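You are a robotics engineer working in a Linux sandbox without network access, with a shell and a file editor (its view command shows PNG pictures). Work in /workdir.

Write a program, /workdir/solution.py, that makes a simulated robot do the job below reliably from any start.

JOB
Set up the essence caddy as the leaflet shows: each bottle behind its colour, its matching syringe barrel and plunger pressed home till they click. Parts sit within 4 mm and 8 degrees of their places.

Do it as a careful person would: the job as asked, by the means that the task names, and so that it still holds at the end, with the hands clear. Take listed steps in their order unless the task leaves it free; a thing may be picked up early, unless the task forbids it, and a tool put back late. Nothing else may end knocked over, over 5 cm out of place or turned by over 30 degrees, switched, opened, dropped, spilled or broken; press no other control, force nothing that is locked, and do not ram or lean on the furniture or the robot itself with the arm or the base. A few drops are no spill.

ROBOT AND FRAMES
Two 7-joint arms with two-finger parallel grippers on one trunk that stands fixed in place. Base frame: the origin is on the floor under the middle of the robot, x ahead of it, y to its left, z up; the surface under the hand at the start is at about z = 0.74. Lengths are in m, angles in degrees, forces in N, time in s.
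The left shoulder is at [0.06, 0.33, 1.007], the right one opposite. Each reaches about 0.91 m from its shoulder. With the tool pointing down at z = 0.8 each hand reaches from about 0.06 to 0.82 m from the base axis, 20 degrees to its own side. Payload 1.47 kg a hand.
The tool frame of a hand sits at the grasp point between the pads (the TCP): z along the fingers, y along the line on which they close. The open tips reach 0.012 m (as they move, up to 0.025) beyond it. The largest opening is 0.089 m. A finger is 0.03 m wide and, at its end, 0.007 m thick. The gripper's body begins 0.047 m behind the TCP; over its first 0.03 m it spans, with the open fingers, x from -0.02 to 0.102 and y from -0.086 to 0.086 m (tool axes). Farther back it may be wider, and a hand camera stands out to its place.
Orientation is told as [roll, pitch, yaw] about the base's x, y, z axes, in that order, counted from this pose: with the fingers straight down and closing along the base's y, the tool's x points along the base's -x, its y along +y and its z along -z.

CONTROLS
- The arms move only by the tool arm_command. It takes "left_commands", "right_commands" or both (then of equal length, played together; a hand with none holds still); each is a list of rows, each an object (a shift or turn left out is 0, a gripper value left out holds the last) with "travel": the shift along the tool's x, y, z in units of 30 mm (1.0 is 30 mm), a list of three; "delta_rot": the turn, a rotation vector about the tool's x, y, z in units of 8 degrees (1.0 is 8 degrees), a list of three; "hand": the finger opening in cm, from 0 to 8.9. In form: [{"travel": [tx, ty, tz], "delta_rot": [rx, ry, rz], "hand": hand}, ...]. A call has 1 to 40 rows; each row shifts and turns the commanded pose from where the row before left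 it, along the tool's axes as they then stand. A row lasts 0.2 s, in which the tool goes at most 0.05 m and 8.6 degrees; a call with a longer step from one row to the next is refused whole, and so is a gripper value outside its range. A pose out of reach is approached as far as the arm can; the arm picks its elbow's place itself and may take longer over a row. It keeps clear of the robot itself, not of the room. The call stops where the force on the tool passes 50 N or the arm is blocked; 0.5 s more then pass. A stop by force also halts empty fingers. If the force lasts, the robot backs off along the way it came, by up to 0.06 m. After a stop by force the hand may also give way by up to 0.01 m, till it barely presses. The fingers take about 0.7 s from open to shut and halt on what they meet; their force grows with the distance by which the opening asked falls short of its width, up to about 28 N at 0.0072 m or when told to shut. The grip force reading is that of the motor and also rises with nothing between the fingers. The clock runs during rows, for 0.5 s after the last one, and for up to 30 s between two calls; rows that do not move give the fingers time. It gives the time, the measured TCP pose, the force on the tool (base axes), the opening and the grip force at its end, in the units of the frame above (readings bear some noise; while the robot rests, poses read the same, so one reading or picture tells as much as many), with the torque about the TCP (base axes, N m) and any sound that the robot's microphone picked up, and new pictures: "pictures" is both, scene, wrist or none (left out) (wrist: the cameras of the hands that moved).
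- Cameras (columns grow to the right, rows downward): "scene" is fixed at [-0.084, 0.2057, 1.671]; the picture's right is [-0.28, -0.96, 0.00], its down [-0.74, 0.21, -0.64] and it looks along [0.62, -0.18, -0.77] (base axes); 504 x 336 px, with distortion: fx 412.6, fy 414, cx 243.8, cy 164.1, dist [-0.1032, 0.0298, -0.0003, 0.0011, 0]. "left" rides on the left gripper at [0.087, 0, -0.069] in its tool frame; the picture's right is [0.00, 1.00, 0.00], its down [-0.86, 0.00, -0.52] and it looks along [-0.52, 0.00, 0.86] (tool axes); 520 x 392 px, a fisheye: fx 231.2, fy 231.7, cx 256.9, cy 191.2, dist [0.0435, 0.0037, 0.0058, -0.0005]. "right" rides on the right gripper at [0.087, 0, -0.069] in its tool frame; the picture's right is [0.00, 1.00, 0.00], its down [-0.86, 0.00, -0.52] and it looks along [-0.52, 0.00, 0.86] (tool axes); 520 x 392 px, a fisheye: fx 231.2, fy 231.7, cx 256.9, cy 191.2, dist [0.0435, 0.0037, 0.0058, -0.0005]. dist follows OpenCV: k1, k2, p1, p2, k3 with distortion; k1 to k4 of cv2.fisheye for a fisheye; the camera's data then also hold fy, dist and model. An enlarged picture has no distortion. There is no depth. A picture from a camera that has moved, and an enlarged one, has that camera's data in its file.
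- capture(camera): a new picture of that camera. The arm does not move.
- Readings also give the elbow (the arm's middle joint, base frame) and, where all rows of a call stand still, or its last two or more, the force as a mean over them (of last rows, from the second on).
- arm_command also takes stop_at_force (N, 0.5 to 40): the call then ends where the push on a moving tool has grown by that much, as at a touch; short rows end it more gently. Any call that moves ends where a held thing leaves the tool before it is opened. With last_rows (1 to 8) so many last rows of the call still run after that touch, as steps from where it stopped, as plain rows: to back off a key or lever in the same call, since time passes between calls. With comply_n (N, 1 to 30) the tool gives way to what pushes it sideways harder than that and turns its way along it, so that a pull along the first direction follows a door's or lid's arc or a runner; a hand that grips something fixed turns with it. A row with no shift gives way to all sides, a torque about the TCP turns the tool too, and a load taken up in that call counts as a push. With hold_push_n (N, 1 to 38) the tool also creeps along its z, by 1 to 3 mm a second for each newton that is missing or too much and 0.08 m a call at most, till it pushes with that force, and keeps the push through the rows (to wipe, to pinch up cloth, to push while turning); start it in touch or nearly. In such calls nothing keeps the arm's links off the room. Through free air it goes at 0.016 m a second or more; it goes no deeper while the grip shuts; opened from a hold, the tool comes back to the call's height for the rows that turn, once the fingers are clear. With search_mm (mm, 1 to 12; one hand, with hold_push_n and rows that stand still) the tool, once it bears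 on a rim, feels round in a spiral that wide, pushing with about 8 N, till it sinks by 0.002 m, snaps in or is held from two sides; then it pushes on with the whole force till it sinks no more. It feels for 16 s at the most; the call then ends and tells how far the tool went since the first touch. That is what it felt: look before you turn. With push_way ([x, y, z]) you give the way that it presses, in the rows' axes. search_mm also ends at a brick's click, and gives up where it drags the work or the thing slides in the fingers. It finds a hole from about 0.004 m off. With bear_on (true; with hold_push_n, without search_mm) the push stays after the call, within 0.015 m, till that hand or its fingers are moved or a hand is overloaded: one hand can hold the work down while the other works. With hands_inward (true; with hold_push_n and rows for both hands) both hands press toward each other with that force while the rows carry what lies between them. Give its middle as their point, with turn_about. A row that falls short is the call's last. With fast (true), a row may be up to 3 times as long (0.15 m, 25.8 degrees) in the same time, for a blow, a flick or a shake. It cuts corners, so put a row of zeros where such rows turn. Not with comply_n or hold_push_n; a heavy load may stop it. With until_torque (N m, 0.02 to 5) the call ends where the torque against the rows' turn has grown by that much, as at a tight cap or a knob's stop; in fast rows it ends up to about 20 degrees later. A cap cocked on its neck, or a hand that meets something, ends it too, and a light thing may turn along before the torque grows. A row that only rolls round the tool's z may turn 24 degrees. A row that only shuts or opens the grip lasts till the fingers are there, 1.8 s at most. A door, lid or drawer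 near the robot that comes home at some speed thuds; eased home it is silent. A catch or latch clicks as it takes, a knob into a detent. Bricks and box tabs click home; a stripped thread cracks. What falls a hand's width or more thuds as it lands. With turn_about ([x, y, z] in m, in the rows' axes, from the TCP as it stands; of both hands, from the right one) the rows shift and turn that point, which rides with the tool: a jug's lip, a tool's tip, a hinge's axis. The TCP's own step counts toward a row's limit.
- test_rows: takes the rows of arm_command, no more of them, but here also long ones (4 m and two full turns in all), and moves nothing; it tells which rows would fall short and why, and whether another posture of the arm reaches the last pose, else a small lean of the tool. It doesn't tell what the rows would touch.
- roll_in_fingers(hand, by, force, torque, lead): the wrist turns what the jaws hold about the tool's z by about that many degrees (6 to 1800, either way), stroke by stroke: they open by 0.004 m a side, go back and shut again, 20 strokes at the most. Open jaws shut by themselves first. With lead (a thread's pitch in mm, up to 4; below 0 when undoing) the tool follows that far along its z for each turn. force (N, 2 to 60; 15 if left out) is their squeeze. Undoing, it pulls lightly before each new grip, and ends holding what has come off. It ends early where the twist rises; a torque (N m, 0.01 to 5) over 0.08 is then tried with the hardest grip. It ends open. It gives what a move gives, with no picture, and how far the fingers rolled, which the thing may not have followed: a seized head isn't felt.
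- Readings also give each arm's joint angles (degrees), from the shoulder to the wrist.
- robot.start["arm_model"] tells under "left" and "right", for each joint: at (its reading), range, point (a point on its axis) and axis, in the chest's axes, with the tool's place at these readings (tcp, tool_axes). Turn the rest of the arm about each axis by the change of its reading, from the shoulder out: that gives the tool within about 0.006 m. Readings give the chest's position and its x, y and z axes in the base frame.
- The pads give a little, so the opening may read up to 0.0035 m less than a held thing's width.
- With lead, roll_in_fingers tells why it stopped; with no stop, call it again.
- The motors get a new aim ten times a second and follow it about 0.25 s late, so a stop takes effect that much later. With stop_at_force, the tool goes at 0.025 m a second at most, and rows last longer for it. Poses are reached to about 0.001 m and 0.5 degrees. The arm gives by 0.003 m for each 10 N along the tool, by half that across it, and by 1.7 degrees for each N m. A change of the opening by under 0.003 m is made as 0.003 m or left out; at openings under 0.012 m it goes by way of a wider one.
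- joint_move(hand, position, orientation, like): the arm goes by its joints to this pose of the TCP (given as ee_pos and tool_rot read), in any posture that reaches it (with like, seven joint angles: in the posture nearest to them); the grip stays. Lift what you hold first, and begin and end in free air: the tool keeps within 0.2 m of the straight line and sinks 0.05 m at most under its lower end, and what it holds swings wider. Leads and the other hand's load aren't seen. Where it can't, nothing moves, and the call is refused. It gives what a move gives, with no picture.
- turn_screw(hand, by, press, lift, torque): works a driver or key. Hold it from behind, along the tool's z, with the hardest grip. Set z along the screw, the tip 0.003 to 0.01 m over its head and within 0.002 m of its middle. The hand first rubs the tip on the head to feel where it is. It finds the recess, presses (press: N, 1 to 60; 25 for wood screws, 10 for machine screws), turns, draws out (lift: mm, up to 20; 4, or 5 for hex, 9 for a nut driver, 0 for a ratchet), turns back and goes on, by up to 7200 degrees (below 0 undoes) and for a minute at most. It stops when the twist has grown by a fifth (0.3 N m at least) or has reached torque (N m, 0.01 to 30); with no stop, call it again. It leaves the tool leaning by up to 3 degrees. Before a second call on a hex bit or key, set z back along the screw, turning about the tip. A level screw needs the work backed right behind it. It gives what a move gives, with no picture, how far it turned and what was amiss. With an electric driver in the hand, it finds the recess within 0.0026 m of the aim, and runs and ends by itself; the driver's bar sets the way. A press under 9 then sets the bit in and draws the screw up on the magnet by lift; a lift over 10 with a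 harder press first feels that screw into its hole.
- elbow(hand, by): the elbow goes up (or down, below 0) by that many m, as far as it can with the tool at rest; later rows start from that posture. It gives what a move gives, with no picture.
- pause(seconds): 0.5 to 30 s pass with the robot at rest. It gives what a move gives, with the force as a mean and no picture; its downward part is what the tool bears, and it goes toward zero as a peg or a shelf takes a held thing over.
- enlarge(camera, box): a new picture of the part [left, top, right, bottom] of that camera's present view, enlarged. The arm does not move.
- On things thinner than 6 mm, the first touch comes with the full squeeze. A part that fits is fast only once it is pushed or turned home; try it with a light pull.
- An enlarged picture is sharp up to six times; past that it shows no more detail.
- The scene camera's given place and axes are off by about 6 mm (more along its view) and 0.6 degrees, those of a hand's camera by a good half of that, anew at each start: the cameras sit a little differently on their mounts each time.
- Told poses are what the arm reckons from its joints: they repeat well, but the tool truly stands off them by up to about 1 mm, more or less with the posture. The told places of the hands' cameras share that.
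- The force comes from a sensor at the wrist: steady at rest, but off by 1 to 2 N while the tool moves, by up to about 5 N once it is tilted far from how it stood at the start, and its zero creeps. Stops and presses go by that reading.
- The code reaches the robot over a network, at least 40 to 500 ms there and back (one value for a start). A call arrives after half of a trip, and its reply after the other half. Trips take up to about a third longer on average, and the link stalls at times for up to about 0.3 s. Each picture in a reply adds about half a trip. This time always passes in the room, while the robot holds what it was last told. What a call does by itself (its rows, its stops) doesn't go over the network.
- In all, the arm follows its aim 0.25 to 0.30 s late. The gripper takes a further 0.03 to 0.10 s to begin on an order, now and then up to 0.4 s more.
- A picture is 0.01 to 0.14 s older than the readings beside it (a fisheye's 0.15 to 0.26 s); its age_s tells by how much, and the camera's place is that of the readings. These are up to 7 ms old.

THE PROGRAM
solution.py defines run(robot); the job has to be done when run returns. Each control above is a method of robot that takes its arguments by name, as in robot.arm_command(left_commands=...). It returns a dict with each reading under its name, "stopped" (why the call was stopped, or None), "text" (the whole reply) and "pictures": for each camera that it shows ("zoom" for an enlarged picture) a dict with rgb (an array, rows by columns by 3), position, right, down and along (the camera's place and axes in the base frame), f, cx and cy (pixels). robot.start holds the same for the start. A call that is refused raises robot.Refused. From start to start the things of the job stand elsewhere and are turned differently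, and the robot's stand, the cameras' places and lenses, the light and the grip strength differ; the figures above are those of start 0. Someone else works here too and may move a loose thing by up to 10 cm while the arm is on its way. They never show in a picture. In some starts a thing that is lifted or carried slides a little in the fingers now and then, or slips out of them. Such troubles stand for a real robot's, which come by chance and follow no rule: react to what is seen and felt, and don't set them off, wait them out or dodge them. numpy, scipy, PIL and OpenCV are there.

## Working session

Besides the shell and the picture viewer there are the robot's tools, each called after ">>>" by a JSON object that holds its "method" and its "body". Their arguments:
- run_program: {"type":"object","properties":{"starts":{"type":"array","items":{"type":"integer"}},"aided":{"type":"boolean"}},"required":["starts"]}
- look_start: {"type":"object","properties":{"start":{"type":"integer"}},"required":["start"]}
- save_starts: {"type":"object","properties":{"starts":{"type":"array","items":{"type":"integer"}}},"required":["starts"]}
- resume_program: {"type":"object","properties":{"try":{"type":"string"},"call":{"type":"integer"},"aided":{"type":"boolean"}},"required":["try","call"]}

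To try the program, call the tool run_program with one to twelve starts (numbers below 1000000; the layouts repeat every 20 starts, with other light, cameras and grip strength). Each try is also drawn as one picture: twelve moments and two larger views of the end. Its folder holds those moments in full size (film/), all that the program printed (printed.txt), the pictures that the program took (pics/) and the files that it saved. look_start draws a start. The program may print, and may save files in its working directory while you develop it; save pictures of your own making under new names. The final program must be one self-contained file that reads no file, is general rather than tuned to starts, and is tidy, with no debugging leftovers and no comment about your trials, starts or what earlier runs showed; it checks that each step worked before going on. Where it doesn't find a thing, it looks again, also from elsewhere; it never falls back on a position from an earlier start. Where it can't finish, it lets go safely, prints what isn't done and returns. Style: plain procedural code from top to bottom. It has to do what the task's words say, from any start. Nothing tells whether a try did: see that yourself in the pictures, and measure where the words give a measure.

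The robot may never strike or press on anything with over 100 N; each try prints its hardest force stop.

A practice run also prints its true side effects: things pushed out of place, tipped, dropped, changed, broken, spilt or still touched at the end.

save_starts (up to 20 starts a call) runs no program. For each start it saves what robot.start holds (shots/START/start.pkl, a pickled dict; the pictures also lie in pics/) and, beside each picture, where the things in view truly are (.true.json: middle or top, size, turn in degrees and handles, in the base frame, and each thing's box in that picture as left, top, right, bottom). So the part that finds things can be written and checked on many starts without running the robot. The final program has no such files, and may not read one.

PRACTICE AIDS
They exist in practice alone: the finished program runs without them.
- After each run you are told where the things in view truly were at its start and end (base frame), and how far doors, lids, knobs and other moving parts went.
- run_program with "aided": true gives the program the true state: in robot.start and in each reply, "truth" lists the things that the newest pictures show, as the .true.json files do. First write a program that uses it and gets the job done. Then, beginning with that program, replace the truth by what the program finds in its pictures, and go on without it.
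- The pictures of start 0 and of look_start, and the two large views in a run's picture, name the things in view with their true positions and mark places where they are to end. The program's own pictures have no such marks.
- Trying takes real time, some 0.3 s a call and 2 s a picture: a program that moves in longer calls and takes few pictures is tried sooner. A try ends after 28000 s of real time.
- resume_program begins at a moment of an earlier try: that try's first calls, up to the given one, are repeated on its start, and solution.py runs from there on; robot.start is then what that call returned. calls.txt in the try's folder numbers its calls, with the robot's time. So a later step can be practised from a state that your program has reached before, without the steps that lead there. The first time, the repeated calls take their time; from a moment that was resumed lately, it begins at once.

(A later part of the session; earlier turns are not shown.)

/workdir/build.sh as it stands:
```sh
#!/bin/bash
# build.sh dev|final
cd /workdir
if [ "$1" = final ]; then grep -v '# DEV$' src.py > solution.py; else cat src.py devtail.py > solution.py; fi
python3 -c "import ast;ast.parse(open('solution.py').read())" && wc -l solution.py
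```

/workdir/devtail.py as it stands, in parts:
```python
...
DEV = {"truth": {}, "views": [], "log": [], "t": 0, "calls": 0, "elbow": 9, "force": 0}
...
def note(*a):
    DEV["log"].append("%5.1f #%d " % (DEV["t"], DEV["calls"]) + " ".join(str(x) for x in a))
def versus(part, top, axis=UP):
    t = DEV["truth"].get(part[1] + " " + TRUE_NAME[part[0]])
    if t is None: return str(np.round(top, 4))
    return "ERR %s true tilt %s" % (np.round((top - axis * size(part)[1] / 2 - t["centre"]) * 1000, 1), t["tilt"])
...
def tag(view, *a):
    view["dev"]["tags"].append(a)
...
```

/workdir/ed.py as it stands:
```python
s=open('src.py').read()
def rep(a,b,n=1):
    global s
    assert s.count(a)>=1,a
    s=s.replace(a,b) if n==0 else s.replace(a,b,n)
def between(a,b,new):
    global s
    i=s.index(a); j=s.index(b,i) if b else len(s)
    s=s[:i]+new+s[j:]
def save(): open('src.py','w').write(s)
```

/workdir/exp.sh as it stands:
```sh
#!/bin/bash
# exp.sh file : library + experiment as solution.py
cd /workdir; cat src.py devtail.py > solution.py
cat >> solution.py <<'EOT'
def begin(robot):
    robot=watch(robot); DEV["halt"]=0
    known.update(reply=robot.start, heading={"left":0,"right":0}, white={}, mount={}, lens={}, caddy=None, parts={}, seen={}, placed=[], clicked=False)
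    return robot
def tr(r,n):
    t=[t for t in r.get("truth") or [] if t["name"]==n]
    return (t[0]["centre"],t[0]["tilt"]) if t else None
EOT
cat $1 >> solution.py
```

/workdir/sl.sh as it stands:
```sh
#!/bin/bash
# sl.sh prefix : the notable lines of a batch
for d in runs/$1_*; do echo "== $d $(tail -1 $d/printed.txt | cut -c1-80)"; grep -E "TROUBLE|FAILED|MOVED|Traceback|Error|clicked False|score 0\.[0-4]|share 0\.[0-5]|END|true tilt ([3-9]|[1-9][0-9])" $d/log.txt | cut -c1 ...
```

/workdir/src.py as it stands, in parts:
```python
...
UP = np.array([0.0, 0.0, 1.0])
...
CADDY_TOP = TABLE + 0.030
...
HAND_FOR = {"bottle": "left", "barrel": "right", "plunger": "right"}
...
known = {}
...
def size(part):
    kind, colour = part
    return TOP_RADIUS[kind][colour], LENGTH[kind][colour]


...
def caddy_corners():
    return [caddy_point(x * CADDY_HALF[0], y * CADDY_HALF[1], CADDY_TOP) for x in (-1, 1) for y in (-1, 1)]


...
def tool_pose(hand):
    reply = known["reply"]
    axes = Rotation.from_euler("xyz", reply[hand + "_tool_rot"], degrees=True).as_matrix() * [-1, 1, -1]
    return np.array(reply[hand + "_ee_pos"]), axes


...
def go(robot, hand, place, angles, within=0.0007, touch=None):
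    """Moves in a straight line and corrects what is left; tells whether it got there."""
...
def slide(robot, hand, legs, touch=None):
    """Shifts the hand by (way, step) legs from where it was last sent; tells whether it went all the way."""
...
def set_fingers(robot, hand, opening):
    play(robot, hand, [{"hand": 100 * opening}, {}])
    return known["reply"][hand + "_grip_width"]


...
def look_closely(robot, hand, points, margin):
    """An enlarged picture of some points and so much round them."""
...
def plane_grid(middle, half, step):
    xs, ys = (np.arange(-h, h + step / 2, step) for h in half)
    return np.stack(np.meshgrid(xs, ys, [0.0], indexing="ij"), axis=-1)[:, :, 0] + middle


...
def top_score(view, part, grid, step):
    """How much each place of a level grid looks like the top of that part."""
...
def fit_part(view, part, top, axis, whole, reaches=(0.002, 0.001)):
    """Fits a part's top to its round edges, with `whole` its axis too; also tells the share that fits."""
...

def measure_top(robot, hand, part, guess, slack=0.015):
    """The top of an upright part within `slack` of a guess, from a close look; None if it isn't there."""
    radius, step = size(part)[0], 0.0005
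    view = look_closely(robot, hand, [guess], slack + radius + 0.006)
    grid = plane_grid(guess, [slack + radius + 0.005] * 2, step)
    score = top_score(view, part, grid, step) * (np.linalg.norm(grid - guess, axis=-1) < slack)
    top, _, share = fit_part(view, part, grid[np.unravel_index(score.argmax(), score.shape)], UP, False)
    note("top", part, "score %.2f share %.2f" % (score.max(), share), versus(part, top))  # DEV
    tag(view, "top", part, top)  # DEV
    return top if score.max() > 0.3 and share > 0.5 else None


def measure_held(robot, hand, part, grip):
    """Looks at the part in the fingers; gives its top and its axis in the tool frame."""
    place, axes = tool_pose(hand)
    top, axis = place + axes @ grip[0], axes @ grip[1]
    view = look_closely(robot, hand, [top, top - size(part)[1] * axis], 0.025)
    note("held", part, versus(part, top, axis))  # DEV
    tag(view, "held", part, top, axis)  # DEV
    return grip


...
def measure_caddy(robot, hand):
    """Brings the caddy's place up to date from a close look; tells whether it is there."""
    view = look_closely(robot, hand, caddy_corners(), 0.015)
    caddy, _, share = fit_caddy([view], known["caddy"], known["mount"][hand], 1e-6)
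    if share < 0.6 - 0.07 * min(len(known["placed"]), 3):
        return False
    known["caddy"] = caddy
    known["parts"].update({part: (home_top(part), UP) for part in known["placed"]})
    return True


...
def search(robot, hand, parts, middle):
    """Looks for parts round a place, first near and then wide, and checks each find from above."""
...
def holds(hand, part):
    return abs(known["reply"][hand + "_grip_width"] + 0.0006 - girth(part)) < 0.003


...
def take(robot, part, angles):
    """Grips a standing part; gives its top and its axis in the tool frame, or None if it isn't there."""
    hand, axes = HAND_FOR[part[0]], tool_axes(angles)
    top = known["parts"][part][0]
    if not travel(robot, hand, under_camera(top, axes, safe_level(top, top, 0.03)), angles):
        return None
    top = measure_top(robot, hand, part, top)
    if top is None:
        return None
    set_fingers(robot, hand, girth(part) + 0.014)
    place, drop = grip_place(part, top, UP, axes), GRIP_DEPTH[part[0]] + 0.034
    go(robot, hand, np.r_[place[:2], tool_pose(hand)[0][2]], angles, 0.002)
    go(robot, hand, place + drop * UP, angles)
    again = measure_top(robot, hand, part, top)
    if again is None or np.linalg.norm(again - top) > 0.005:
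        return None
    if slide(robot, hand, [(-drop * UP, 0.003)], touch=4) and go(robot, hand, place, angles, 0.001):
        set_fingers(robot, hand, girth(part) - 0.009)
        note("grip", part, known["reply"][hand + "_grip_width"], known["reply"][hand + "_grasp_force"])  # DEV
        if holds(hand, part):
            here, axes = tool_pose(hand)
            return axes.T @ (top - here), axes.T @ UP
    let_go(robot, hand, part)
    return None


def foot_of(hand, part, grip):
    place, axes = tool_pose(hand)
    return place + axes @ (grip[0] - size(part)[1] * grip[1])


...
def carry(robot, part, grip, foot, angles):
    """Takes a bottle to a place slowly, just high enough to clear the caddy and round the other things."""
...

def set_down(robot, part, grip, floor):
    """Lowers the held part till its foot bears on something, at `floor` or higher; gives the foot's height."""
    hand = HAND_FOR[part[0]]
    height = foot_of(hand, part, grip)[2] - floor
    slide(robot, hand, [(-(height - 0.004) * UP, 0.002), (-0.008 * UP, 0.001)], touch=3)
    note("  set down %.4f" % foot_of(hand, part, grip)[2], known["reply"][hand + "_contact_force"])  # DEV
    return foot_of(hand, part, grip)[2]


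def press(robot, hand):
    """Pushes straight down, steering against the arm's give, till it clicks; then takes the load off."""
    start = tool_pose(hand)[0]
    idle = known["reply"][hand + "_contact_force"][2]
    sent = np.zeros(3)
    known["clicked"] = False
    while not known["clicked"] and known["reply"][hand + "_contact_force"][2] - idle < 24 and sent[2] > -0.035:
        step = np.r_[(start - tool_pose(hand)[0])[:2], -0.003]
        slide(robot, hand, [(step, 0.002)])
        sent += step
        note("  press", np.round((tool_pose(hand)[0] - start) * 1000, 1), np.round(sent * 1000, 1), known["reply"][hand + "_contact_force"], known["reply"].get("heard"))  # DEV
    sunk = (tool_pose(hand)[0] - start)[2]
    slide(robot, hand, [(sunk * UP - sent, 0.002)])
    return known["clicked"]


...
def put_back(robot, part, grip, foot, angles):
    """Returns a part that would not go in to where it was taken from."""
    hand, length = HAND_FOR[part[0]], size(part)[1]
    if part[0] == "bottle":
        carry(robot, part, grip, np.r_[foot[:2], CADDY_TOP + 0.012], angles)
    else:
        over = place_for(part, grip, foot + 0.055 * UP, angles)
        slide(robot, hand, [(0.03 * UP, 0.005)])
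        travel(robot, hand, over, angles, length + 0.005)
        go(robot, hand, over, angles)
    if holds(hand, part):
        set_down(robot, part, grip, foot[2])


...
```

View /workdir/a.png

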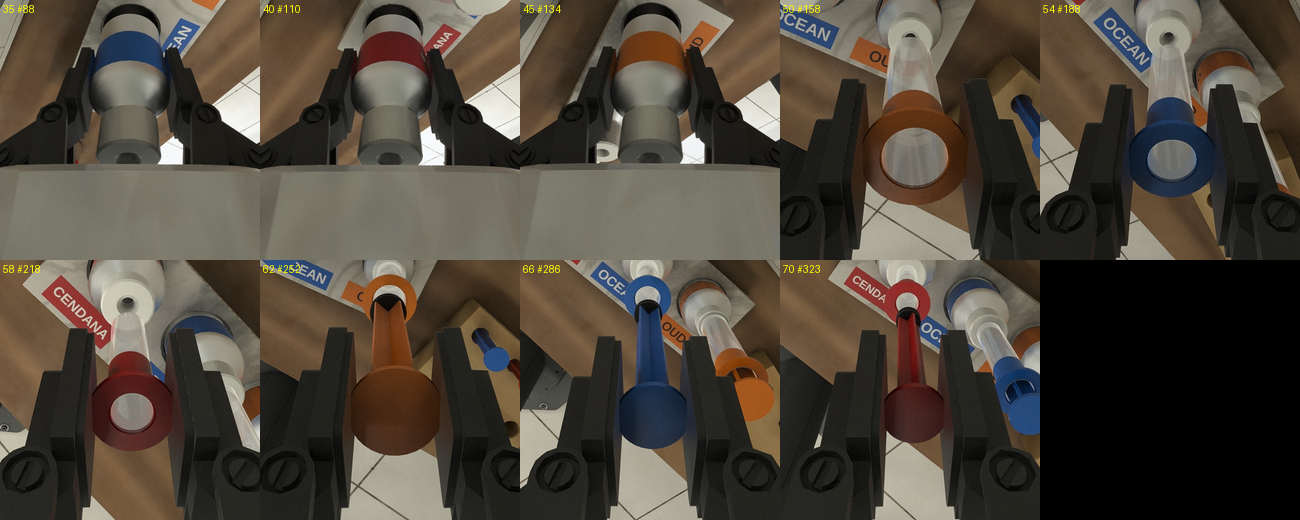

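```bash
cd /workdir; cat > e.py <<'EOF'
exec(open('ed.py').read())
between('def measure_top(','def measure_held','''def spot_top(view, part, guess, slack):
    """The top of an upright part within `slack` of a guess, roughly; None if it isn't there."""
    step = 0.0005
    grid = plane_grid(guess, [slack + size(part)[0] + 0.005] * 2, step)
    score = top_score(view, part, grid, step) * (np.linalg.norm(grid - guess, axis=-1) < slack)
    note("spot top", part, "score %.2f" % score.max(), versus(part, grid[np.unravel_index(score.argmax(), score.shape)]))  # DEV
    tag(view, "top", part, guess)  # DEV
    return grid[np.unravel_index(score.argmax(), score.shape)] if score.max() > 0.3 else None


def measure_top(robot, hand, part, guess, slack=0.015):
    """The top of an upright part near a guess, from a close look straight down; None if it isn't there."""
    view = look_closely(robot, hand, [guess], slack + size(part)[0] + 0.006)
    top = spot_top(view, part, guess, slack)
    if top is None:
        return None
    top, _, share = fit_part(view, part, top, UP, False)
    note("top", part, "share %.2f" % share, versus(part, top))  # DEV
    return top if share > 0.5 else None


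''')
rep('''    again = measure_top(robot, hand, part, top)
''','''    again = spot_top(look_closely(robot, hand, [top], 0.035), part, top, 0.015)
''')
rep('''known["caddy"], known["mount"][hand], 1e-6)
    if share''','''known["caddy"], mount, 1e-6 if mount.any() else 0.001)
    if share''')
rep('''    view = look_closely(robot, hand, caddy_corners(), 0.015)
    caddy, _''','''    view, mount = look_closely(robot, hand, caddy_corners(), 0.015), known["mount"][hand]
    caddy, _''')
between('def set_down(','def press(','''def push_on(hand, idle):
    return np.array(known["reply"][hand + "_contact_force"]) - idle


def set_down(robot, part, grip, floor):
    """Lowers the held part till its foot bears, giving way to a rim that it brushes; gives the foot's height."""
    hand = HAND_FOR[part[0]]
    idle = push_on(hand, 0)
    slide(robot, hand, [((floor + 0.004 - foot_of(hand, part, grip)[2]) * UP, 0.002), (-0.006 * UP, 0.001)], touch=3)
    for _ in range(25):
        if foot_of(hand, part, grip)[2] < floor + 0.002 or push_on(hand, idle)[2] > 6 or not holds(hand, part):
            break
        slide(robot, hand, [(np.r_[0.00012 * push_on(hand, idle)[:2], -0.0015], 0.001)])
        note("  ease %.4f" % foot_of(hand, part, grip)[2], push_on(hand, idle))  # DEV
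    slide(robot, hand, [(0.0003 * max(push_on(hand, idle)[2] - 1, 0) * UP, 0.001)])
    note("  set down %.4f" % foot_of(hand, part, grip)[2], known["reply"][hand + "_contact_force"])  # DEV
    return foot_of(hand, part, grip)[2]


''')
rep('''    idle = known["reply"][hand + "_contact_force"][2]
''','''    idle = push_on(hand, 0)
''')
rep('known["reply"][hand + "_contact_force"][2] - idle < 24','push_on(hand, idle)[2] < 24')
rep('carry(robot, part, grip, np.r_[foot[:2], CADDY_TOP + 0.012], angles)\n    else','carry(robot, part, grip, np.r_[foot[:2], CADDY_TOP + 0.035], angles)\n    else')
save()
EOF
python3 e.py; ./build.sh dev; sed -i 's/"TROUBLE|/"TROUBLE|ease|/' sl.sh
cat > hs.sh <<'EOF'
#!/bin/bash
# held errors over 2.2 mm or tilted
for d in runs/$1_*; do grep -H " held " $d/log.txt | python3 -c "
import sys,re
for l in sys.stdin:
    m=re.search(r'ERR \[(.*?)\] true tilt (\d+)',l)
    if m and (max(abs(float(x)) for x in m.group(1).split())>2.2 or int(m.group(2))>1): print(l.strip()[5:120])
"; done
EOF
chmod +x hs.sh
```

```text
1012 solution.py
```

>>> {"method": "run_program", "body": {"starts": [50,51,52,53,54,55,56,57,58,59], "aided": true}}

```text
start 50: the program ran to its end; ended at 680 s after 331 calls; force stops 0; side effects: none; picture: runs/020_start50/film.png
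truly, at the start (base frame, m): marble essence caddy middle [0.338, 0.104, 0.755], turned -112.0 degrees; red essence bottle middle [0.262, 0.283, 0.784], turned -94.0 degrees; blue essence bottle middle [0.338, 0.294, 0.784], turned 64.0 degrees; orange essence bottle middle [0.43, 0.412, 0.784], turned -66.0 degrees; red syringe barrel middle [0.253, -0.125, 0.782], turned -87.0 degrees; red syringe plunger middle [0.305, -0.122, 0.785], turned -87.0 degrees; blue syringe barrel middle [0.255, -0.171, 0.79], turned -87.0 degrees; blue syringe plunger middle [0.302, -0.076, 0.793], turned -87.0 degrees; orange syringe barrel middle [0.251, -0.079, 0.796], turned -87.0 degrees; orange syringe plunger middle [0.307, -0.168, 0.799], turned -87.0 degrees; essence caddy leaflet middle [0.563, 0.107, 0.873], turned -90.0 degrees; syringe block middle [0.279, -0.124, 0.76], turned -87.0 degrees; white spray pump middle [0.405, 0.63, 0.802], turned -90.0 degrees
truly, at the end (base frame, m): marble essence caddy middle [0.338, 0.104, 0.755], turned -112.0 degrees; red essence bottle middle [0.376, 0.166, 0.792], turned -28.0 degrees; blue essence bottle middle [0.348, 0.099, 0.792], turned -69.0 degrees; orange essence bottle middle [0.322, 0.033, 0.792], turned -160.0 degrees; red syringe barrel middle [0.376, 0.166, 0.862], turned -161.0 degrees; red syringe plunger middle [0.376, 0.166, 0.878], turned -123.0 degrees; blue syringe barrel middle [0.348, 0.099, 0.87], turned 162.0 degrees; blue syringe plunger middle [0.348, 0.099, 0.886], turned -109.0 degrees; orange syringe barrel middle [0.322, 0.033, 0.876], turned -164.0 degrees; orange syringe plunger middle [0.322, 0.033, 0.892], turned -126.0 degrees; white spray pump middle [0.405, 0.63, 0.802], turned -90.0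 degrees; pump block middle [0.405, 0.63, 0.786], turned -90.0 degrees; scrap tray middle [0.295, 0.58, 0.752], turned -90.0 degrees; essence caddy leaflet middle [0.563, 0.107, 0.873], turned -90.0 degrees; syringe block middle [0.279, -0.124, 0.76], turned -87.0 degrees
The caddy is set up.

start 51: the program ran to its end; ended at 562 s after 352 calls; force stops 0; side effects: none; picture: runs/020_start51/film.png
truly, at the start (base frame, m): marble essence caddy middle [0.417, 0.056, 0.755], turned -95.0 degrees; red essence bottle middle [0.403, 0.303, 0.784], turned -97.0 degrees; blue essence bottle middle [0.429, 0.23, 0.784], turned -60.0 degrees; orange essence bottle middle [0.32, 0.348, 0.784], turned -150.0 degrees; red syringe barrel middle [0.384, -0.172, 0.782], turned -63.0 degrees; red syringe plunger middle [0.431, -0.148, 0.785], turned -63.0 degrees; blue syringe barrel middle [0.405, -0.213, 0.79], turned -63.0 degrees; blue syringe plunger middle [0.41, -0.107, 0.793], turned -63.0 degrees; orange syringe barrel middle [0.363, -0.13, 0.796], turned -63.0 degrees; orange syringe plunger middle [0.451, -0.189, 0.799], turned -63.0 degrees; syringe block middle [0.407, -0.16, 0.76], turned -63.0 degrees; essence caddy leaflet middle [0.598, 0.038, 0.873], turned -88.0 degrees
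truly, at the end (base frame, m): marble essence caddy middle [0.417, 0.056, 0.755], turned -95.0 degrees; red essence bottle middle [0.434, 0.127, 0.792], turned -161.0 degrees; blue essence bottle middle [0.429, 0.055, 0.792], turned -77.0 degrees; orange essence bottle middle [0.423, -0.017, 0.792], turned -158.0 degrees; red syringe barrel middle [0.434, 0.127, 0.862], turned -9.0 degrees; red syringe plunger middle [0.434, 0.127, 0.878], turned -50.0 degrees; blue syringe barrel middle [0.429, 0.055, 0.87], turned -46.0 degrees; blue syringe plunger middle [0.429, 0.055, 0.886], turned -39.0 degrees; orange syringe barrel middle [0.423, -0.017, 0.876], turned -33.0 degrees; orange syringe plunger middle [0.423, -0.017, 0.892], turned -15.0 degrees; white spray pump middle [0.455, 0.58, 0.802], turned -90.0 degrees; pump block middle [0.455, 0.58, 0.786], turned -90.0 degrees; scrap tray middle [0.345, 0.53, 0.752], turned -90.0 degrees; syringe block middle [0.407, -0.16, 0.76], turned -63.0 degrees
The caddy is set up.

start 52: the program ran to its end; ended at 593 s after 321 calls; force stops 0; side effects: none; picture: runs/020_start52/film.png
truly, at the start (base frame, m): marble essence caddy middle [0.574, 0.045, 0.755], turned -98.0 degrees; red essence bottle middle [0.491, 0.219, 0.784], turned 82.0 degrees; blue essence bottle middle [0.594, 0.215, 0.784], turned -117.0 degrees; orange essence bottle middle [0.573, 0.335, 0.784], turned -169.0 degrees; red syringe barrel middle [0.505, -0.16, 0.782], turned -101.0 degrees; red syringe plunger middle [0.556, -0.17, 0.785], turned -101.0 degrees; blue syringe barrel middle [0.496, -0.205, 0.79], turned -101.0 degrees; blue syringe plunger middle [0.565, -0.125, 0.793], turned -101.0 degrees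; orange syringe barrel middle [0.514, -0.115, 0.796], turned -101.0 degrees; orange syringe plunger middle [0.547, -0.215, 0.799], turned -101.0 degrees; syringe block middle [0.53, -0.165, 0.76], turned -101.0 degrees; essence caddy leaflet middle [0.751, 0.015, 0.873], turned -89.0 degrees
truly, at the end (base frame, m): marble essence caddy middle [0.574, 0.045, 0.755], turned -98.0 degrees; red essence bottle middle [0.596, 0.114, 0.792], turned 25.0 degrees; blue essence bottle middle [0.585, 0.043, 0.792], turned -134.0 degrees; orange essence bottle middle [0.575, -0.029, 0.792], turned 125.0 degrees; red syringe barrel middle [0.596, 0.114, 0.862], turned -66.0 degrees; red syringe plunger middle [0.596, 0.114, 0.878], turned -89.0 degrees; blue syringe barrel middle [0.585, 0.043, 0.87], turned -41.0 degrees; blue syringe plunger middle [0.585, 0.043, 0.886], turned -109.0 degrees; orange syringe barrel middle [0.575, -0.029, 0.876], turned -96.0 degrees; orange syringe plunger middle [0.575, -0.029, 0.892], turned -104.0 degrees; scrap tray middle [0.495, 0.53, 0.752], turned -90.0 degrees; white spray pump middle [0.605, 0.58, 0.802], turned -90.0 degrees; syringe block middle [0.53, -0.165, 0.76], turned -101.0 degrees; pump block middle [0.605, 0.58, 0.786], turned -90.0 degrees
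truly, parts that move: light switch rocker turns from -7 (shut) to 7 (open) degrees: 7 at the start, 7 to 7 on the way, 7 at the end
The caddy is set up.

start 53: the program ran to its end; ended at 646 s after 378 calls; force stops 0; side effects: none; picture: runs/020_start53/film.png
truly, at the start (base frame, m): marble essence caddy middle [0.651, 0.023, 0.755], turned -137.0 degrees; red essence bottle middle [0.744, 0.158, 0.784], turned -103.0 degrees; blue essence bottle middle [0.796, 0.103, 0.784], turned -132.0 degrees; orange essence bottle middle [0.892, 0.231, 0.784], turned -73.0 degrees; red syringe barrel middle [0.477, -0.127, 0.782], turned -161.0 degrees; red syringe plunger middle [0.495, -0.176, 0.785], turned -161.0 degrees; blue syringe barrel middle [0.434, -0.142, 0.79], turned -161.0 degrees; blue syringe plunger middle [0.538, -0.161, 0.793], turned -161.0 degrees; orange syringe barrel middle [0.521, -0.112, 0.796], turned -161.0 degrees; orange syringe plunger middle [0.451, -0.191, 0.799], turned -161.0 degrees; syringe block middle [0.486, -0.151, 0.76], turned -161.0 degrees
truly, at the end (base frame, m): marble essence caddy middle [0.651, 0.023, 0.755], turned -137.0 degrees; red essence bottle middle [0.712, 0.065, 0.792], turned -91.0 degrees; blue essence bottle middle [0.66, 0.015, 0.792], turned -132.0 degrees; orange essence bottle middle [0.607, -0.034, 0.792], turned -58.0 degrees; red syringe barrel middle [0.712, 0.065, 0.862], turned -78.0 degrees; red syringe plunger middle [0.463, -0.184, 0.785], turned -71.0 degrees; blue syringe barrel middle [0.66, 0.015, 0.87], turned -150.0 degrees; blue syringe plunger middle [0.66, 0.015, 0.886], turned -160.0 degrees; orange syringe barrel middle [0.607, -0.034, 0.876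], turned 171.0 degrees; orange syringe plunger middle [0.607, -0.034, 0.892], turned -152.0 degrees; syringe block middle [0.486, -0.15, 0.76], turned -161.0 degrees
truly, parts that move: light switch rocker turns from -7 (shut) to 7 (open) degrees: 7 at the start, 7 to 7 on the way, 7 at the end
Not done: red plunger

start 54: the program ran to its end; ended at 535 s after 331 calls; force stops 0; side effects: none; picture: runs/020_start54/film.png
truly, at the start (base frame, m): marble essence caddy middle [0.396, 0.13, 0.755], turned -71.0 degrees; red essence bottle middle [0.301, 0.298, 0.784], turned -90.0 degrees; blue essence bottle middle [0.399, 0.313, 0.784], turned -116.0 degrees; orange essence bottle middle [0.492, 0.41, 0.784], turned -74.0 degrees; red syringe barrel middle [0.333, -0.106, 0.782], turned -80.0 degrees; red syringe plunger middle [0.385, -0.097, 0.785], turned -80.0 degrees; blue syringe barrel middle [0.341, -0.151, 0.79], turned -80.0 degrees; blue syringe plunger middle [0.377, -0.052, 0.793], turned -80.0 degrees; orange syringe barrel middle [0.326, -0.061, 0.796], turned -80.0 degrees; orange syringe plunger middle [0.392, -0.143, 0.799], turned -80.0 degrees; essence caddy leaflet middle [0.6, 0.121, 0.873], turned -89.0 degrees; syringe block middle [0.359, -0.102, 0.76], turned -80.0 degrees; light switch rocker middle [0.735, 0.15, 1.193], turned to 7.0 degrees (shut -7.0, open 7.0); white spray pump middle [0.455, 0.63, 0.802], turned -90.0 degrees; scrap tray middle [0.345, 0.58, 0.752], turned -90.0 degrees; pump block middle [0.455, 0.63, 0.786], turned -90.0 degrees
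truly, at the end (base frame, m): marble essence caddy middle [0.396, 0.13, 0.755], turned -71.0 degrees; red essence bottle middle [0.384, 0.201, 0.792], turned -4.0 degrees; blue essence bottle middle [0.406, 0.133, 0.792], turned -163.0 degrees; orange essence bottle middle [0.429, 0.065, 0.792], turned -130.0 degrees; red syringe barrel middle [0.384, 0.201, 0.862], turned -21.0 degrees; red syringe plunger middle [0.384, 0.201, 0.878], turned -59.0 degrees; blue syringe barrel middle [0.406, 0.133, 0.87], turned -19.0 degrees; blue syringe plunger middle [0.406, 0.133, 0.886], turned -84.0 degrees; orange syringe barrel middle [0.429, 0.065, 0.876], turned -10.0 degrees; orange syringe plunger middle [0.429, 0.065, 0.892], turned -79.0 degrees; pump block middle [0.455, 0.63, 0.786], turned -90.0 degrees; scrap tray middle [0.345, 0.58, 0.752], turned -90.0 degrees; essence caddy leaflet middle [0.6, 0.121, 0.873], turned -89.0 degrees; syringe block middle [0.359, -0.102, 0.76], turned -80.0 degrees
truly, parts that move: light switch rocker turns from -7 (shut) to 7 (open) degrees: 7 at the start, 7 to 7 on the way, 7 at the end
The caddy is set up.

start 55: the program ran to its end; ended at 604 s after 367 calls; force stops 0; side effects: none; picture: runs/020_start55/film.png
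truly, at the start (base frame, m): marble essence caddy middle [0.353, 0.158, 0.755], turned -92.0 degrees; red essence bottle middle [0.278, 0.372, 0.784], turned -76.0 degrees; blue essence bottle middle [0.378, 0.37, 0.784], turned 19.0 degrees; orange essence bottle middle [0.426, 0.516, 0.784], turned 24.0 degrees; red syringe barrel middle [0.345, -0.07, 0.782], turned -73.0 degrees; red syringe plunger middle [0.395, -0.055, 0.785], turned -73.0 degrees; blue syringe barrel middle [0.359, -0.114, 0.79], turned -73.0 degrees; blue syringe plunger middle [0.381, -0.011, 0.793], turned -73.0 degrees; orange syringe barrel middle [0.332, -0.026, 0.796], turned -73.0 degrees; orange syringe plunger middle [0.408, -0.099, 0.799], turned -73.0 degrees; white spray pump middle [0.405, 0.68, 0.802], turned -90.0 degrees; pump block middle [0.405, 0.68, 0.786], turned -90.0 degrees; scrap tray middle [0.295, 0.63, 0.752], turned -90.0 degrees; perfume flacon middle [0.39, 0.82, 0.787], turned -90.0 degrees; syringe block middle [0.37, -0.062, 0.76], turned -73.0 degrees; perfume flacon leaflet middle [0.561, 0.82, 0.873], turned -90.0 degrees
truly, at the end (base frame, m): marble essence caddy middle [0.353, 0.157, 0.755], turned -92.0 degrees; red essence bottle middle [0.367, 0.229, 0.792], turned 74.0 degrees; blue essence bottle middle [0.365, 0.157, 0.792], turned 9.0 degrees; orange essence bottle middle [0.361, 0.086, 0.792], turned -73.0 degrees; red syringe barrel middle [0.367, 0.229, 0.862], turned -45.0 degrees; red syringe plunger middle [0.367, 0.229, 0.878], turned -57.0 degrees; blue syringe barrel middle [0.365, 0.157, 0.87], turned -14.0 degrees; blue syringe plunger middle [0.365, 0.157, 0.886], turned -29.0 degrees; orange syringe barrel middle [0.361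, 0.086, 0.876], turned -7.0 degrees; orange syringe plunger middle [0.361, 0.086, 0.892], turned -91.0 degrees; essence caddy leaflet middle [0.557, 0.175, 0.873], turned -93.0 degrees; pump block middle [0.405, 0.68, 0.786], turned -90.0 degrees; scrap tray middle [0.295, 0.63, 0.752], turned -90.0 degrees
The caddy is set up.

start 56: the program ran to its end; ended at 547 s after 343 calls; force stops 0; side effects: none; picture: runs/020_start56/film.png
truly, at the start (base frame, m): marble essence caddy middle [0.33, 0.118, 0.755], turned -94.0 degrees; red essence bottle middle [0.296, 0.356, 0.784], turned -177.0 degrees; blue essence bottle middle [0.371, 0.35, 0.784], turned -163.0 degrees; orange essence bottle middle [0.347, 0.428, 0.784], turned 1.0 degrees; red syringe barrel middle [0.325, -0.123, 0.782], turned -85.0 degrees; red syringe plunger middle [0.377, -0.119, 0.785], turned -85.0 degrees; blue syringe barrel middle [0.329, -0.169, 0.79], turned -85.0 degrees; blue syringe plunger middle [0.373, -0.073, 0.793], turned -85.0 degrees; orange syringe barrel middle [0.322, -0.078, 0.796], turned -85.0 degrees; orange syringe plunger middle [0.381, -0.165, 0.799], turned -85.0 degrees; syringe block middle [0.351, -0.121, 0.76], turned -85.0 degrees; essence caddy leaflet middle [0.554, 0.095, 0.873], turned -89.0 degrees; light switch rocker middle [0.686, 0.15, 1.193], turned to 7.0 degrees (shut -7.0, open 7.0)
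truly, at the end (base frame, m): marble essence caddy middle [0.33, 0.118, 0.755], turned -94.0 degrees; red essence bottle middle [0.346, 0.19, 0.792], turned -140.0 degrees; blue essence bottle middle [0.341, 0.118, 0.792], turned 176.0 degrees; orange essence bottle middle [0.337, 0.046, 0.792], turned -34.0 degrees; red syringe barrel middle [0.346, 0.19, 0.862], turned -9.0 degrees; red syringe plunger middle [0.346, 0.19, 0.878], turned -82.0 degrees; blue syringe barrel middle [0.341, 0.118, 0.87], turned -14.0 degrees; blue syringe plunger middle [0.341, 0.118, 0.886], turned -94.0 degrees; orange syringe barrel middle [0.337, 0.046, 0.876], turned -11.0 degrees; orange syringe plunger middle [0.337, 0.046, 0.892], turned -92.0 degrees; white spray pump middle [0.405, 0.63, 0.802], turned -90.0 degrees; light switch rocker middle [0.686, 0.15, 1.193], turned to 7.0 degrees (shut -7.0, open 7.0); pump block middle [0.405, 0.63, 0.786], turned -90.0 degrees; scrap tray middle [0.295, 0.58, 0.752], turned -90.0 degrees; essence caddy leaflet middle [0.554, 0.095, 0.873], turned -89.0 degrees; syringe block middle [0.351, -0.121, 0.76], turned -85.0 degrees
truly, parts that move: light switch rocker turns from -7 (shut) to 7 (open) degrees: 7 at the start, 7 to 7 on the way, 7 at the end
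The caddy is set up.

start 57: the program ran to its end; ended at 565 s after 347 calls; force stops 0; side effects: none; picture: runs/020_start57/film.png
truly, at the start (base frame, m): marble essence caddy middle [0.411, 0.061, 0.755], turned -92.0 degrees; red essence bottle middle [0.31, 0.242, 0.784], turned 44.0 degrees; blue essence bottle middle [0.447, 0.224, 0.784], turned -80.0 degrees; orange essence bottle middle [0.472, 0.377, 0.784], turned 51.0 degrees; red syringe barrel middle [0.308, -0.14, 0.782], turned -91.0 degrees; red syringe plunger middle [0.36, -0.14, 0.785], turned -91.0 degrees; blue syringe barrel middle [0.307, -0.186, 0.79], turned -91.0 degrees; blue syringe plunger middle [0.36, -0.094, 0.793], turned -91.0 degrees; orange syringe barrel middle [0.308, -0.094, 0.796], turned -91.0 degrees; orange syringe plunger middle [0.359, -0.186, 0.799], turned -91.0 degrees; essence caddy leaflet middle [0.604, 0.091, 0.873], turned -90.0 degrees; syringe block middle [0.334, -0.14, 0.76], turned -91.0 degrees
truly, at the end (base frame, m): marble essence caddy middle [0.411, 0.061, 0.755], turned -92.0 degrees; red essence bottle middle [0.425, 0.133, 0.792], turned 80.0 degrees; blue essence bottle middle [0.423, 0.06, 0.792], turned -81.0 degrees; orange essence bottle middle [0.419, -0.011, 0.792], turned -19.0 degrees; red syringe barrel middle [0.425, 0.133, 0.862], turned -20.0 degrees; red syringe plunger middle [0.425, 0.133, 0.878], turned -38.0 degrees; blue syringe barrel middle [0.423, 0.06, 0.87], turned -3.0 degrees; blue syringe plunger middle [0.423, 0.06, 0.886], turned -146.0 degrees; orange syringe barrel middle [0.419, -0.011, 0.876], turned -175.0 degrees; orange syringe plunger middle [0.419, -0.011, 0.892],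 turned -115.0 degrees; white spray pump middle [0.455, 0.58, 0.802], turned -90.0 degrees; pump block middle [0.455, 0.58, 0.786], turned -90.0 degrees; scrap tray middle [0.345, 0.53, 0.752], turned -90.0 degrees; syringe block middle [0.334, -0.14, 0.76], turned -91.0 degrees; essence caddy leaflet middle [0.604, 0.091, 0.873], turned -90.0 degrees
The caddy is set up.

start 58: the program ran to its end; ended at 557 s after 344 calls; force stops 0; side effects: none; picture: runs/020_start58/film.png
truly, at the start (base frame, m): marble essence caddy middle [0.652, 0.052, 0.755], turned -85.0 degrees; red essence bottle middle [0.629, 0.245, 0.784], turned -125.0 degrees; blue essence bottle middle [0.702, 0.253, 0.784], turned -87.0 degrees; orange essence bottle middle [0.696, 0.336, 0.784], turned 0.0 degrees; red syringe barrel middle [0.628, -0.181, 0.782], turned -91.0 degrees; red syringe plunger middle [0.68, -0.182, 0.785], turned -91.0 degrees; blue syringe barrel middle [0.627, -0.227, 0.79], turned -91.0 degrees; blue syringe plunger middle [0.68, -0.136, 0.793], turned -91.0 degrees; orange syringe barrel middle [0.628, -0.135, 0.796], turned -91.0 degrees; orange syringe plunger middle [0.679, -0.228, 0.799], turned -91.0 degrees; syringe block middle [0.654, -0.182, 0.76], turned -91.0 degrees; white spray pump middle [0.705, 0.58, 0.802], turned -90.0 degrees; scrap tray middle [0.595, 0.53, 0.752], turned -90.0 degrees; perfume flacon middle [0.69, 0.72, 0.787], turned -90.0 degrees; pump block middle [0.705, 0.58, 0.786], turned -90.0 degrees; clogged spray pump middle [0.57, 0.88, 0.746], turned -90.0 degrees
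truly, at the end (base frame, m): marble essence caddy middle [0.653, 0.052, 0.755], turned -85.0 degrees; red essence bottle middle [0.656, 0.125, 0.792], turned -145.0 degrees; blue essence bottle middle [0.663, 0.054, 0.792], turned -105.0 degrees; orange essence bottle middle [0.67, -0.019, 0.792], turned -80.0 degrees; red syringe barrel middle [0.656, 0.125, 0.862], turned -49.0 degrees; red syringe plunger middle [0.656, 0.125, 0.878], turned -64.0 degrees; blue syringe barrel middle [0.663, 0.054, 0.87], turned -38.0 degrees; blue syringe plunger middle [0.663, 0.054, 0.886], turned -91.0 degrees; orange syringe barrel middle [0.67, -0.019, 0.876], turned -33.0 degrees; orange syringe plunger middle [0.67, -0.019, 0.892], turned -101.0 degrees; scrap tray middle [0.595, 0.53, 0.752], turned -90.0 degrees; white spray pump middle [0.705, 0.58, 0.802], turned -90.0 degrees
truly, parts that move: light switch rocker turns from -7 (shut) to 7 (open) degrees: 7 at the start, 7 to 7 on the way, 7 at the end
The caddy is set up.

start 59: the program ran to its end; ended at 541 s after 363 calls; force stops 0; side effects: none; picture: runs/020_start59/film.png
truly, at the start (base frame, m): marble essence caddy middle [0.382, 0.0, 0.755], turned -86.0 degrees; red essence bottle middle [0.359, 0.2, 0.784], turned -34.0 degrees; blue essence bottle middle [0.451, 0.168, 0.784], turned -77.0 degrees; orange essence bottle middle [0.441, 0.256, 0.784], turned -168.0 degrees; red syringe barrel middle [0.407, -0.214, 0.782], turned -92.0 degrees; red syringe plunger middle [0.459, -0.216, 0.785], turned -92.0 degrees; blue syringe barrel middle [0.406, -0.26, 0.79], turned -92.0 degrees; blue syringe plunger middle [0.461, -0.17, 0.793], turned -92.0 degrees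; orange syringe barrel middle [0.409, -0.168, 0.796], turned -92.0 degrees; orange syringe plunger middle [0.458, -0.262, 0.799], turned -92.0 degrees; essence caddy leaflet middle [0.611, 0.01, 0.873], turned -90.0 degrees; syringe block middle [0.433, -0.215, 0.76], turned -92.0 degrees; light switch rocker middle [0.735, 0.05, 1.193], turned to 7.0 degrees (shut -7.0, open 7.0); white spray pump middle [0.455, 0.53, 0.802], turned -90.0 degrees; scrap tray middle [0.345, 0.48, 0.752], turned -90.0 degrees
truly, at the end (base frame, m): marble essence caddy middle [0.382, 0.0, 0.755], turned -86.0 degrees; red essence bottle middle [0.388, 0.072, 0.792], turned -136.0 degrees; blue essence bottle middle [0.394, 0.0, 0.792], turned -99.0 degrees; orange essence bottle middle [0.398, -0.072, 0.792], turned 83.0 degrees; red syringe barrel middle [0.388, 0.072, 0.862], turned -27.0 degrees; red syringe plunger middle [0.388, 0.072, 0.878], turned -49.0 degrees; blue syringe barrel middle [0.394, 0.0, 0.87], turned -28.0 degrees; blue syringe plunger middle [0.394, 0.0, 0.886], turned -109.0 degrees; orange syringe barrel middle [0.398, -0.072, 0.876], turned -20.0 degrees; orange syringe plunger middle [0.398, -0.072, 0.892], turned -93.0 degrees; white spray pump middle [0.455, 0.53, 0.802], turned -90.0 degrees; pump block middle [0.455, 0.53, 0.786], turned -90.0 degrees; scrap tray middle [0.345, 0.48, 0.752], turned -90.0 degrees; syringe block middle [0.433, -0.215, 0.76], turned -92.0 degrees; perfume flacon middle [0.44, 0.67, 0.787], turned -90.0 degrees; perfume flacon leaflet middle [0.61, 0.67, 0.873], turned -90.0 degrees
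truly, parts that move: light switch rocker turns from -7 (shut) to 7 (open) degrees: 7 at the start, 7 to 7 on the way, 7 at the end
The caddy is set up.
```

```bash
cd /workdir; sed -i 's/|ease|/|/; s/TROUBLE|ease|/TROUBLE|/' sl.sh; ./sl.sh 020 200 9; ./hs.sh 020; grep -c ease runs/020*/log.txt | tr '\n' ' ' | sed 's/runs.020_//g; s/.log.txt//g'
```

```text
== runs/020_start50 The caddy is set up.
198.0 #91 TROUBLE stopped in row 5 (left hand): the held thing left the tool; the commanded pose is now the measured one None [([0.3372, 0.2934, 0.8343], 0.0356, [-0.7, 0.2, -0.2]), ([0.3997, -0.3802,
198.0 #91 GO FAILED left [0.338 0.294 0.836] [53. -0.  0.] off [-0.6 -1.1 -1.2] [53. -0.  0.] [-21.3, -28.4, 32.7, 164.4, 22.4, 42.2, 44.0]
198.0 #91 FAILED ('bottle', 'blue') holds False 0.0356 foot [0.3372 0.2929 0.7808] from [0.3378 0.294  0.74  ]
679.4 #331 END calls 331 pictures 71 lowest elbow 0.9739 real 628
== runs/020_start51 The caddy is set up.
156.9 #98 GO FAILED left [0.427 0.055 0.836] [-67.  -0.  -0.] off [ 1.2 68.7  0.9] [-62.  -0.  -0.] [21.6, 3.1, 7.6, 137.0, -0.5, 40.2, -32.6]
156.9 #98 FAILED ('bottle', 'blue') holds True 0.0436 foot [0.4289 0.1234 0.7829] from [0.4295 0.2304 0.74  ]
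561.9 #352 END calls 352 pictures 71 lowest elbow 1.2301 real 560
== runs/020_start52 The caddy is set up.
592.6 #321 END calls 321 pictures 64 lowest elbow 1.1779 real 594
== runs/020_start53 Not done: red plunger
569.6 #325 FAILED ('plunger', 'red') holds True 0.0175 foot [0.7124 0.0635 0.8984] from [ 0.4946 -0.1751  0.746 ]
600.8 #344 spot ('plunger', 'red') 0.36 ERR [-2.2 -4.5 -0. ] true tilt 90
600.8 #344 spot ('plunger', 'red') 0.23 ERR [-26.2 -12.5  -0. ] true tilt 90
603.0 #346 spot top ('plunger', 'red') score 0.28 ERR [-10.7  -5.5  -0. ] true tilt 90
604.9 #348 spot top ('plunger', 'red') score 0.35 ERR [-27.7 -11.5  -0. ] true tilt 90
604.9 #348 top ('plunger', 'red') share 0.17 ERR [-26.6 -12.2   0. ] true tilt 90
614.0 #354 spot ('plunger', 'red') 0.38 ERR [-2.2  7.5 -0. ] true tilt 90
614.0 #354 spot ('plunger', 'red') 0.33 ERR [-20.2 -10.5  -0. ] true tilt 90
614.0 #354 spot ('plunger', 'red') 0.23 ERR [19.8 19.5 -0. ] true tilt 90
== runs/020_start54 The caddy is set up.
535.1 #331 END calls 331 pictures 64 lowest elbow 1.1159 real 525
== runs/020_start55 The caddy is set up.
112.3 #69 TROUBLE stopped in row 10 (left hand): the held thing left the tool; the commanded pose is now the measured one None [([0.3719, 0.2808, 0.8363], 0.0337, [0.4, 0.9, 0.3]), ([0.4004, -0.3795, 
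112.3 #69 GO FAILED left [0.363 0.157 0.837] [-60.  -0.   0.] off [  8.7 124.1  -0.8] [9. 0. 0.] [-37.7, -24.7, 49.9, 157.2, 27.9, 42.7, -3.2]
112.3 #69 FAILED ('bottle', 'blue') holds False 0.0337 foot [0.3716 0.2821 0.7812] from [0.3778 0.3699 0.74  ]
426.9 #253 TROUBLE stopped in row 6 (right hand): the held thing left the tool; the commanded pose is now the measured one None [([0.401, 0.3791, 1.0804], 0.0887, [1.2, -0.4, 0.0]), ([0.4073, -0.0997,
426.9 #253 FAILED ('plunger', 'orange') holds False 0.0167 foot [ 0.4079 -0.0993  0.7836] from [ 0.4071 -0.0987  0.746 ]
604.1 #367 END calls 367 pictures 77 lowest elbow 1.0648 real 591
== runs/020_start56 The caddy is set up.
547.2 #343 END calls 343 pictures 64 lowest elbow 1.195 real 555
== runs/020_start57 The caddy is set up.
198.2 #116 TRUTH MOVED red essence bottle [0.31, 0.242, 0.784] [0.296, 0.178, 0.784]
198.2 #117 spot top ('bottle', 'red') score 0.00 ERR [-0.9 64.3 -0. ] true tilt 0
565.3 #347 END calls 347 pictures 71 lowest elbow 1.145 real 597
== runs/020_start58 The caddy is set up.
556.9 #344 END calls 344 pictures 64 lowest elbow 1.133 real 576
== runs/020_start59 The caddy is set up.
134.0 #98 TRUTH MOVED red essence bottle [0.359, 0.2, 0.784] [0.358, 0.257, 0.784]
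136.4 #101 spot top ('bottle', 'red') score 0.00 ERR [-14.1 -57.9  -0. ] true tilt 0
541.0 #363 END calls 363 pictures 71 lowest elbow 1.1729 real 578
020_start50/log.txt:155.1 #71 held ('bottle', 'orange') ERR [-0.9  0.6  3.9] true tilt 0
020_start50/log.txt:256.4 #117 held ('bottle', 'blue') ERR [-0.4  0.1  4. ] true tilt 0
020_start53/log.txt:565.3 #324 held ('plunger', 'red') ERR [-2.1 -1.1  0.4] true tilt 2
start50:4 start51:13 start52:0 start53:25 start54:11 start55:12 start56:22 start57:12 start58:12 start59:17 
```

```bash
cd /workdir; awk '{t=$1+0} (t>408 && t<445)' runs/020_start55/log.txt | cut -c1-170 | head -12; sed -n '243,254p' runs/020_start55/calls.txt | tr '\n' ';'; echo;  awk '{t=$1+0} (t>535 && t<590)' runs/020_start53/log.txt | cut -c1-150 | head -24
```

```text
410.2 #242 plan ('plunger', 'orange') cost 1.5 [[84.0, 0.0, 15.0], [54.0, 0.0, 15.0]]
415.9 #246 spot top ('plunger', 'orange') score 1.00 ERR [-1.3 -0.1 -0. ] true tilt 0
415.9 #246 top ('plunger', 'orange') share 1.00 ERR [-0.9  0.3 -0. ] true tilt 0
419.7 #250 spot top ('plunger', 'orange') score 0.77 ERR [-1.3  1.9 -0. ] true tilt 0
425.3 #252 grip ('plunger', 'orange') 0.0252 27.0
426.9 #253     ! stopped in row 6 (right hand): the held thing left the tool None
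426.9 #253 TROUBLE stopped in row 6 (right hand): the held thing left the tool; the commanded pose is now the measured one None [([0.401, 0.3791, 1.0804], 0.0887, [1.2, -
426.9 #253 FAILED ('plunger', 'orange') holds False 0.0167 foot [ 0.4079 -0.0993  0.7836] from [ 0.4071 -0.0987  0.746 ]
437.6 #262 spot ('plunger', 'orange') 0.81 ERR [ 1.2 -0.5 -0. ] true tilt 0
437.6 #262 spot ('plunger', 'orange') 0.35 ERR [-60.8 225.5  -0. ] true tilt 0
437.6 #262 spot ('plunger', 'orange') 0.21 ERR [-40.8 243.5  -0. ] true tilt 0
440.2 #264 spot top ('plunger', 'orange') score 1.00 ERR [-1.2 -0.4 -0. ] true tilt 0
243 411.8 s arm_command;244 414.6 s arm_command;245 415.9 s arm_command;246 416.0 s enlarge;247 417.1 s arm_command;248 418.4 s arm_command;249 419.7 s arm_command;250 419.8 s enlarge;251 423.2 s arm_command;252 425.3 s arm_command;253 426.9 s arm_command;254 428.2 s arm_command;
539.4 #308 spot top ('plunger', 'red') score 1.00 ERR [-1.1  0.2  0. ] true tilt 0
539.4 #308 top ('plunger', 'red') share 1.00 ERR [-0.4  0.9  0. ] true tilt 0
546.0 #313 spot top ('plunger', 'red') score 1.00 ERR [0.1 0.9 0. ] true tilt 0
553.0 #316 grip ('plunger', 'red') 0.0175 21.4
561.9 #321 spot top ('barrel', 'red') score 1.00 ERR [-0.3  0.3  0. ] true tilt 0
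561.9 #321 top ('barrel', 'red') share 1.00 ERR [ 0.1 -0.6  0. ] true tilt 0
565.3 #324 held ('plunger', 'red') ERR [-2.1 -1.1  0.4] true tilt 2
569.6 #325     ! stopped in row 15 (right hand): the force on the tool changed by as much as was asked None
569.6 #325   foot 0.8984 [0.3, -0.8, 1.3]
569.6 #325 FAILED ('plunger', 'red') holds True 0.0175 foot [0.7124 0.0635 0.8984] from [ 0.4946 -0.1751  0.746 ]
584.5 #332     ! stopped in row 13 (right hand): the force on the tool changed by as much as was asked None
585.9 #333   ease 0.7791 [-0.1 -0.3  2.9]
587.4 #334   ease 0.7790 [-0.9 -0.8  6.7]
588.8 #335   set down 0.7791 [0.5, -0.6, 3.0]
```

```bash
cd /workdir; cat > e1.py <<'EOF'
def run(robot):
    robot=begin(robot); h='right'; name='orange syringe plunger'
    known["heading"][h]=84
    top=np.array([0.4071,-0.0987,0.852]); ang=(84,0,0)
    set_fingers(robot,h,0.04)
    go(robot,h,top+0.04*UP,ang); go(robot,h,top-0.019*UP,ang,touch=4)
    print(set_fingers(robot,h,0.008))
    robot.enlarge(camera=h,box=[140,160,370,390])
    R=tool_pose(h)[1]
    for i in range(7):
        r=robot.arm_command(right_commands=[{'travel':(R.T@UP*0.008/0.03).tolist()}]*3,pictures='wrist')
        print(r['time'],r[h+'_ee_pos'][2],r[h+'_grip_width'],r[h+'_grasp_force'],tr(r,name),(r['stopped'] or '')[:60],r.get('heard'))
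        if r['stopped']: break
    robot.enlarge(camera=h,box=[140,160,370,390])
    p,A=tool_pose(h)
    go(robot,h,p,(0,0,0)); p,A=tool_pose(h)
    known["heading"]["left"]=0
    go(robot,'left',np.array([p[0]+0.2,0.3,1.08]),(0,0,10))
    r=robot.capture(camera='scene'); c=r['pictures']['scene']
    q=p-c['position']; q=[q@c['right'],q@c['down'],q@c['along']]; u=int(c['cx']+c['f']*q[0]/q[2]); v=int(c['cy']+c['f']*q[1]/q[2])
    robot.enlarge(camera='scene',box=[u-40,v-40,u+40,v+40]); print(tr(r,name))
EOF
./exp.sh e1.py
```

```text
(no output)
```

>>> {"method": "resume_program", "body": {"try": "020_start55", "call": 246, "aided": true}}

```text
start 55: the program ran to its end; ended at 443 s after 20 calls; force stops 0; side effects: essence plunger orange is still touched; picture: runs/021_start55/film.png
truly, at the start (base frame, m): marble essence caddy middle [0.353, 0.158, 0.755], turned -92.0 degrees; red essence bottle middle [0.278, 0.372, 0.784], turned -76.0 degrees; blue essence bottle middle [0.378, 0.37, 0.784], turned 19.0 degrees; orange essence bottle middle [0.426, 0.516, 0.784], turned 24.0 degrees; red syringe barrel middle [0.345, -0.07, 0.782], turned -73.0 degrees; red syringe plunger middle [0.395, -0.055, 0.785], turned -73.0 degrees; blue syringe barrel middle [0.359, -0.114, 0.79], turned -73.0 degrees; blue syringe plunger middle [0.381, -0.011, 0.793], turned -73.0 degrees; orange syringe barrel middle [0.332, -0.026, 0.796], turned -73.0 degrees; orange syringe plunger middle [0.408, -0.099, 0.799], turned -73.0 degrees; white spray pump middle [0.405, 0.68, 0.802], turned -90.0 degrees; pump block middle [0.405, 0.68, 0.786], turned -90.0 degrees; scrap tray middle [0.295, 0.63, 0.752], turned -90.0 degrees; perfume flacon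 middle [0.39, 0.82, 0.787], turned -90.0 degrees; syringe block middle [0.37, -0.062, 0.76], turned -73.0 degrees; perfume flacon leaflet middle [0.561, 0.82, 0.873], turned -90.0 degrees
truly, at the end (base frame, m): marble essence caddy middle [0.353, 0.157, 0.755], turned -92.0 degrees; red essence bottle middle [0.367, 0.229, 0.792], turned 74.0 degrees; blue essence bottle middle [0.365, 0.157, 0.792], turned 9.0 degrees; orange essence bottle middle [0.361, 0.086, 0.792], turned -73.0 degrees; red syringe barrel middle [0.367, 0.229, 0.862], turned -45.0 degrees; red syringe plunger middle [0.395, -0.055, 0.785], turned -73.0 degrees; blue syringe barrel middle [0.365, 0.157, 0.87], turned -14.0 degrees; blue syringe plunger middle [0.381, -0.011, 0.793], turned -73.0 degrees; orange syringe barrel middle [0.361, 0.086, 0.876], turned -7.0 degrees; orange syringe plunger middle [0.409, -0.097, 0.799], turned -157.0 degrees; syringe block middle [0.37, -0.062, 0.76], turned -73.0 degrees; essence caddy leaflet middle [0.557, 0.175, 0.873], turned -93.0 degrees
0.0221
426.0 0.8567 0.0221 26.8 ([0.407, -0.099, 0.821], 0)  None
427.3 0.8807 0.0221 26.9 ([0.407, -0.099, 0.845], 0)  None
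428.6 0.9044 0.0221 27.0 ([0.408, -0.098, 0.869], 0)  None
429.9 0.9292 0.0221 26.9 ([0.407, -0.099, 0.893], 0)  None
431.3 0.9529 0.0221 27.2 ([0.407, -0.098, 0.917], 0)  None
432.6 0.9768 0.0221 27.2 ([0.408, -0.098, 0.941], 0)  None
433.9 1.0009 0.0221 27.3 ([0.408, -0.098, 0.965], 0)  None
([0.409, -0.097, 0.799], 0)
```

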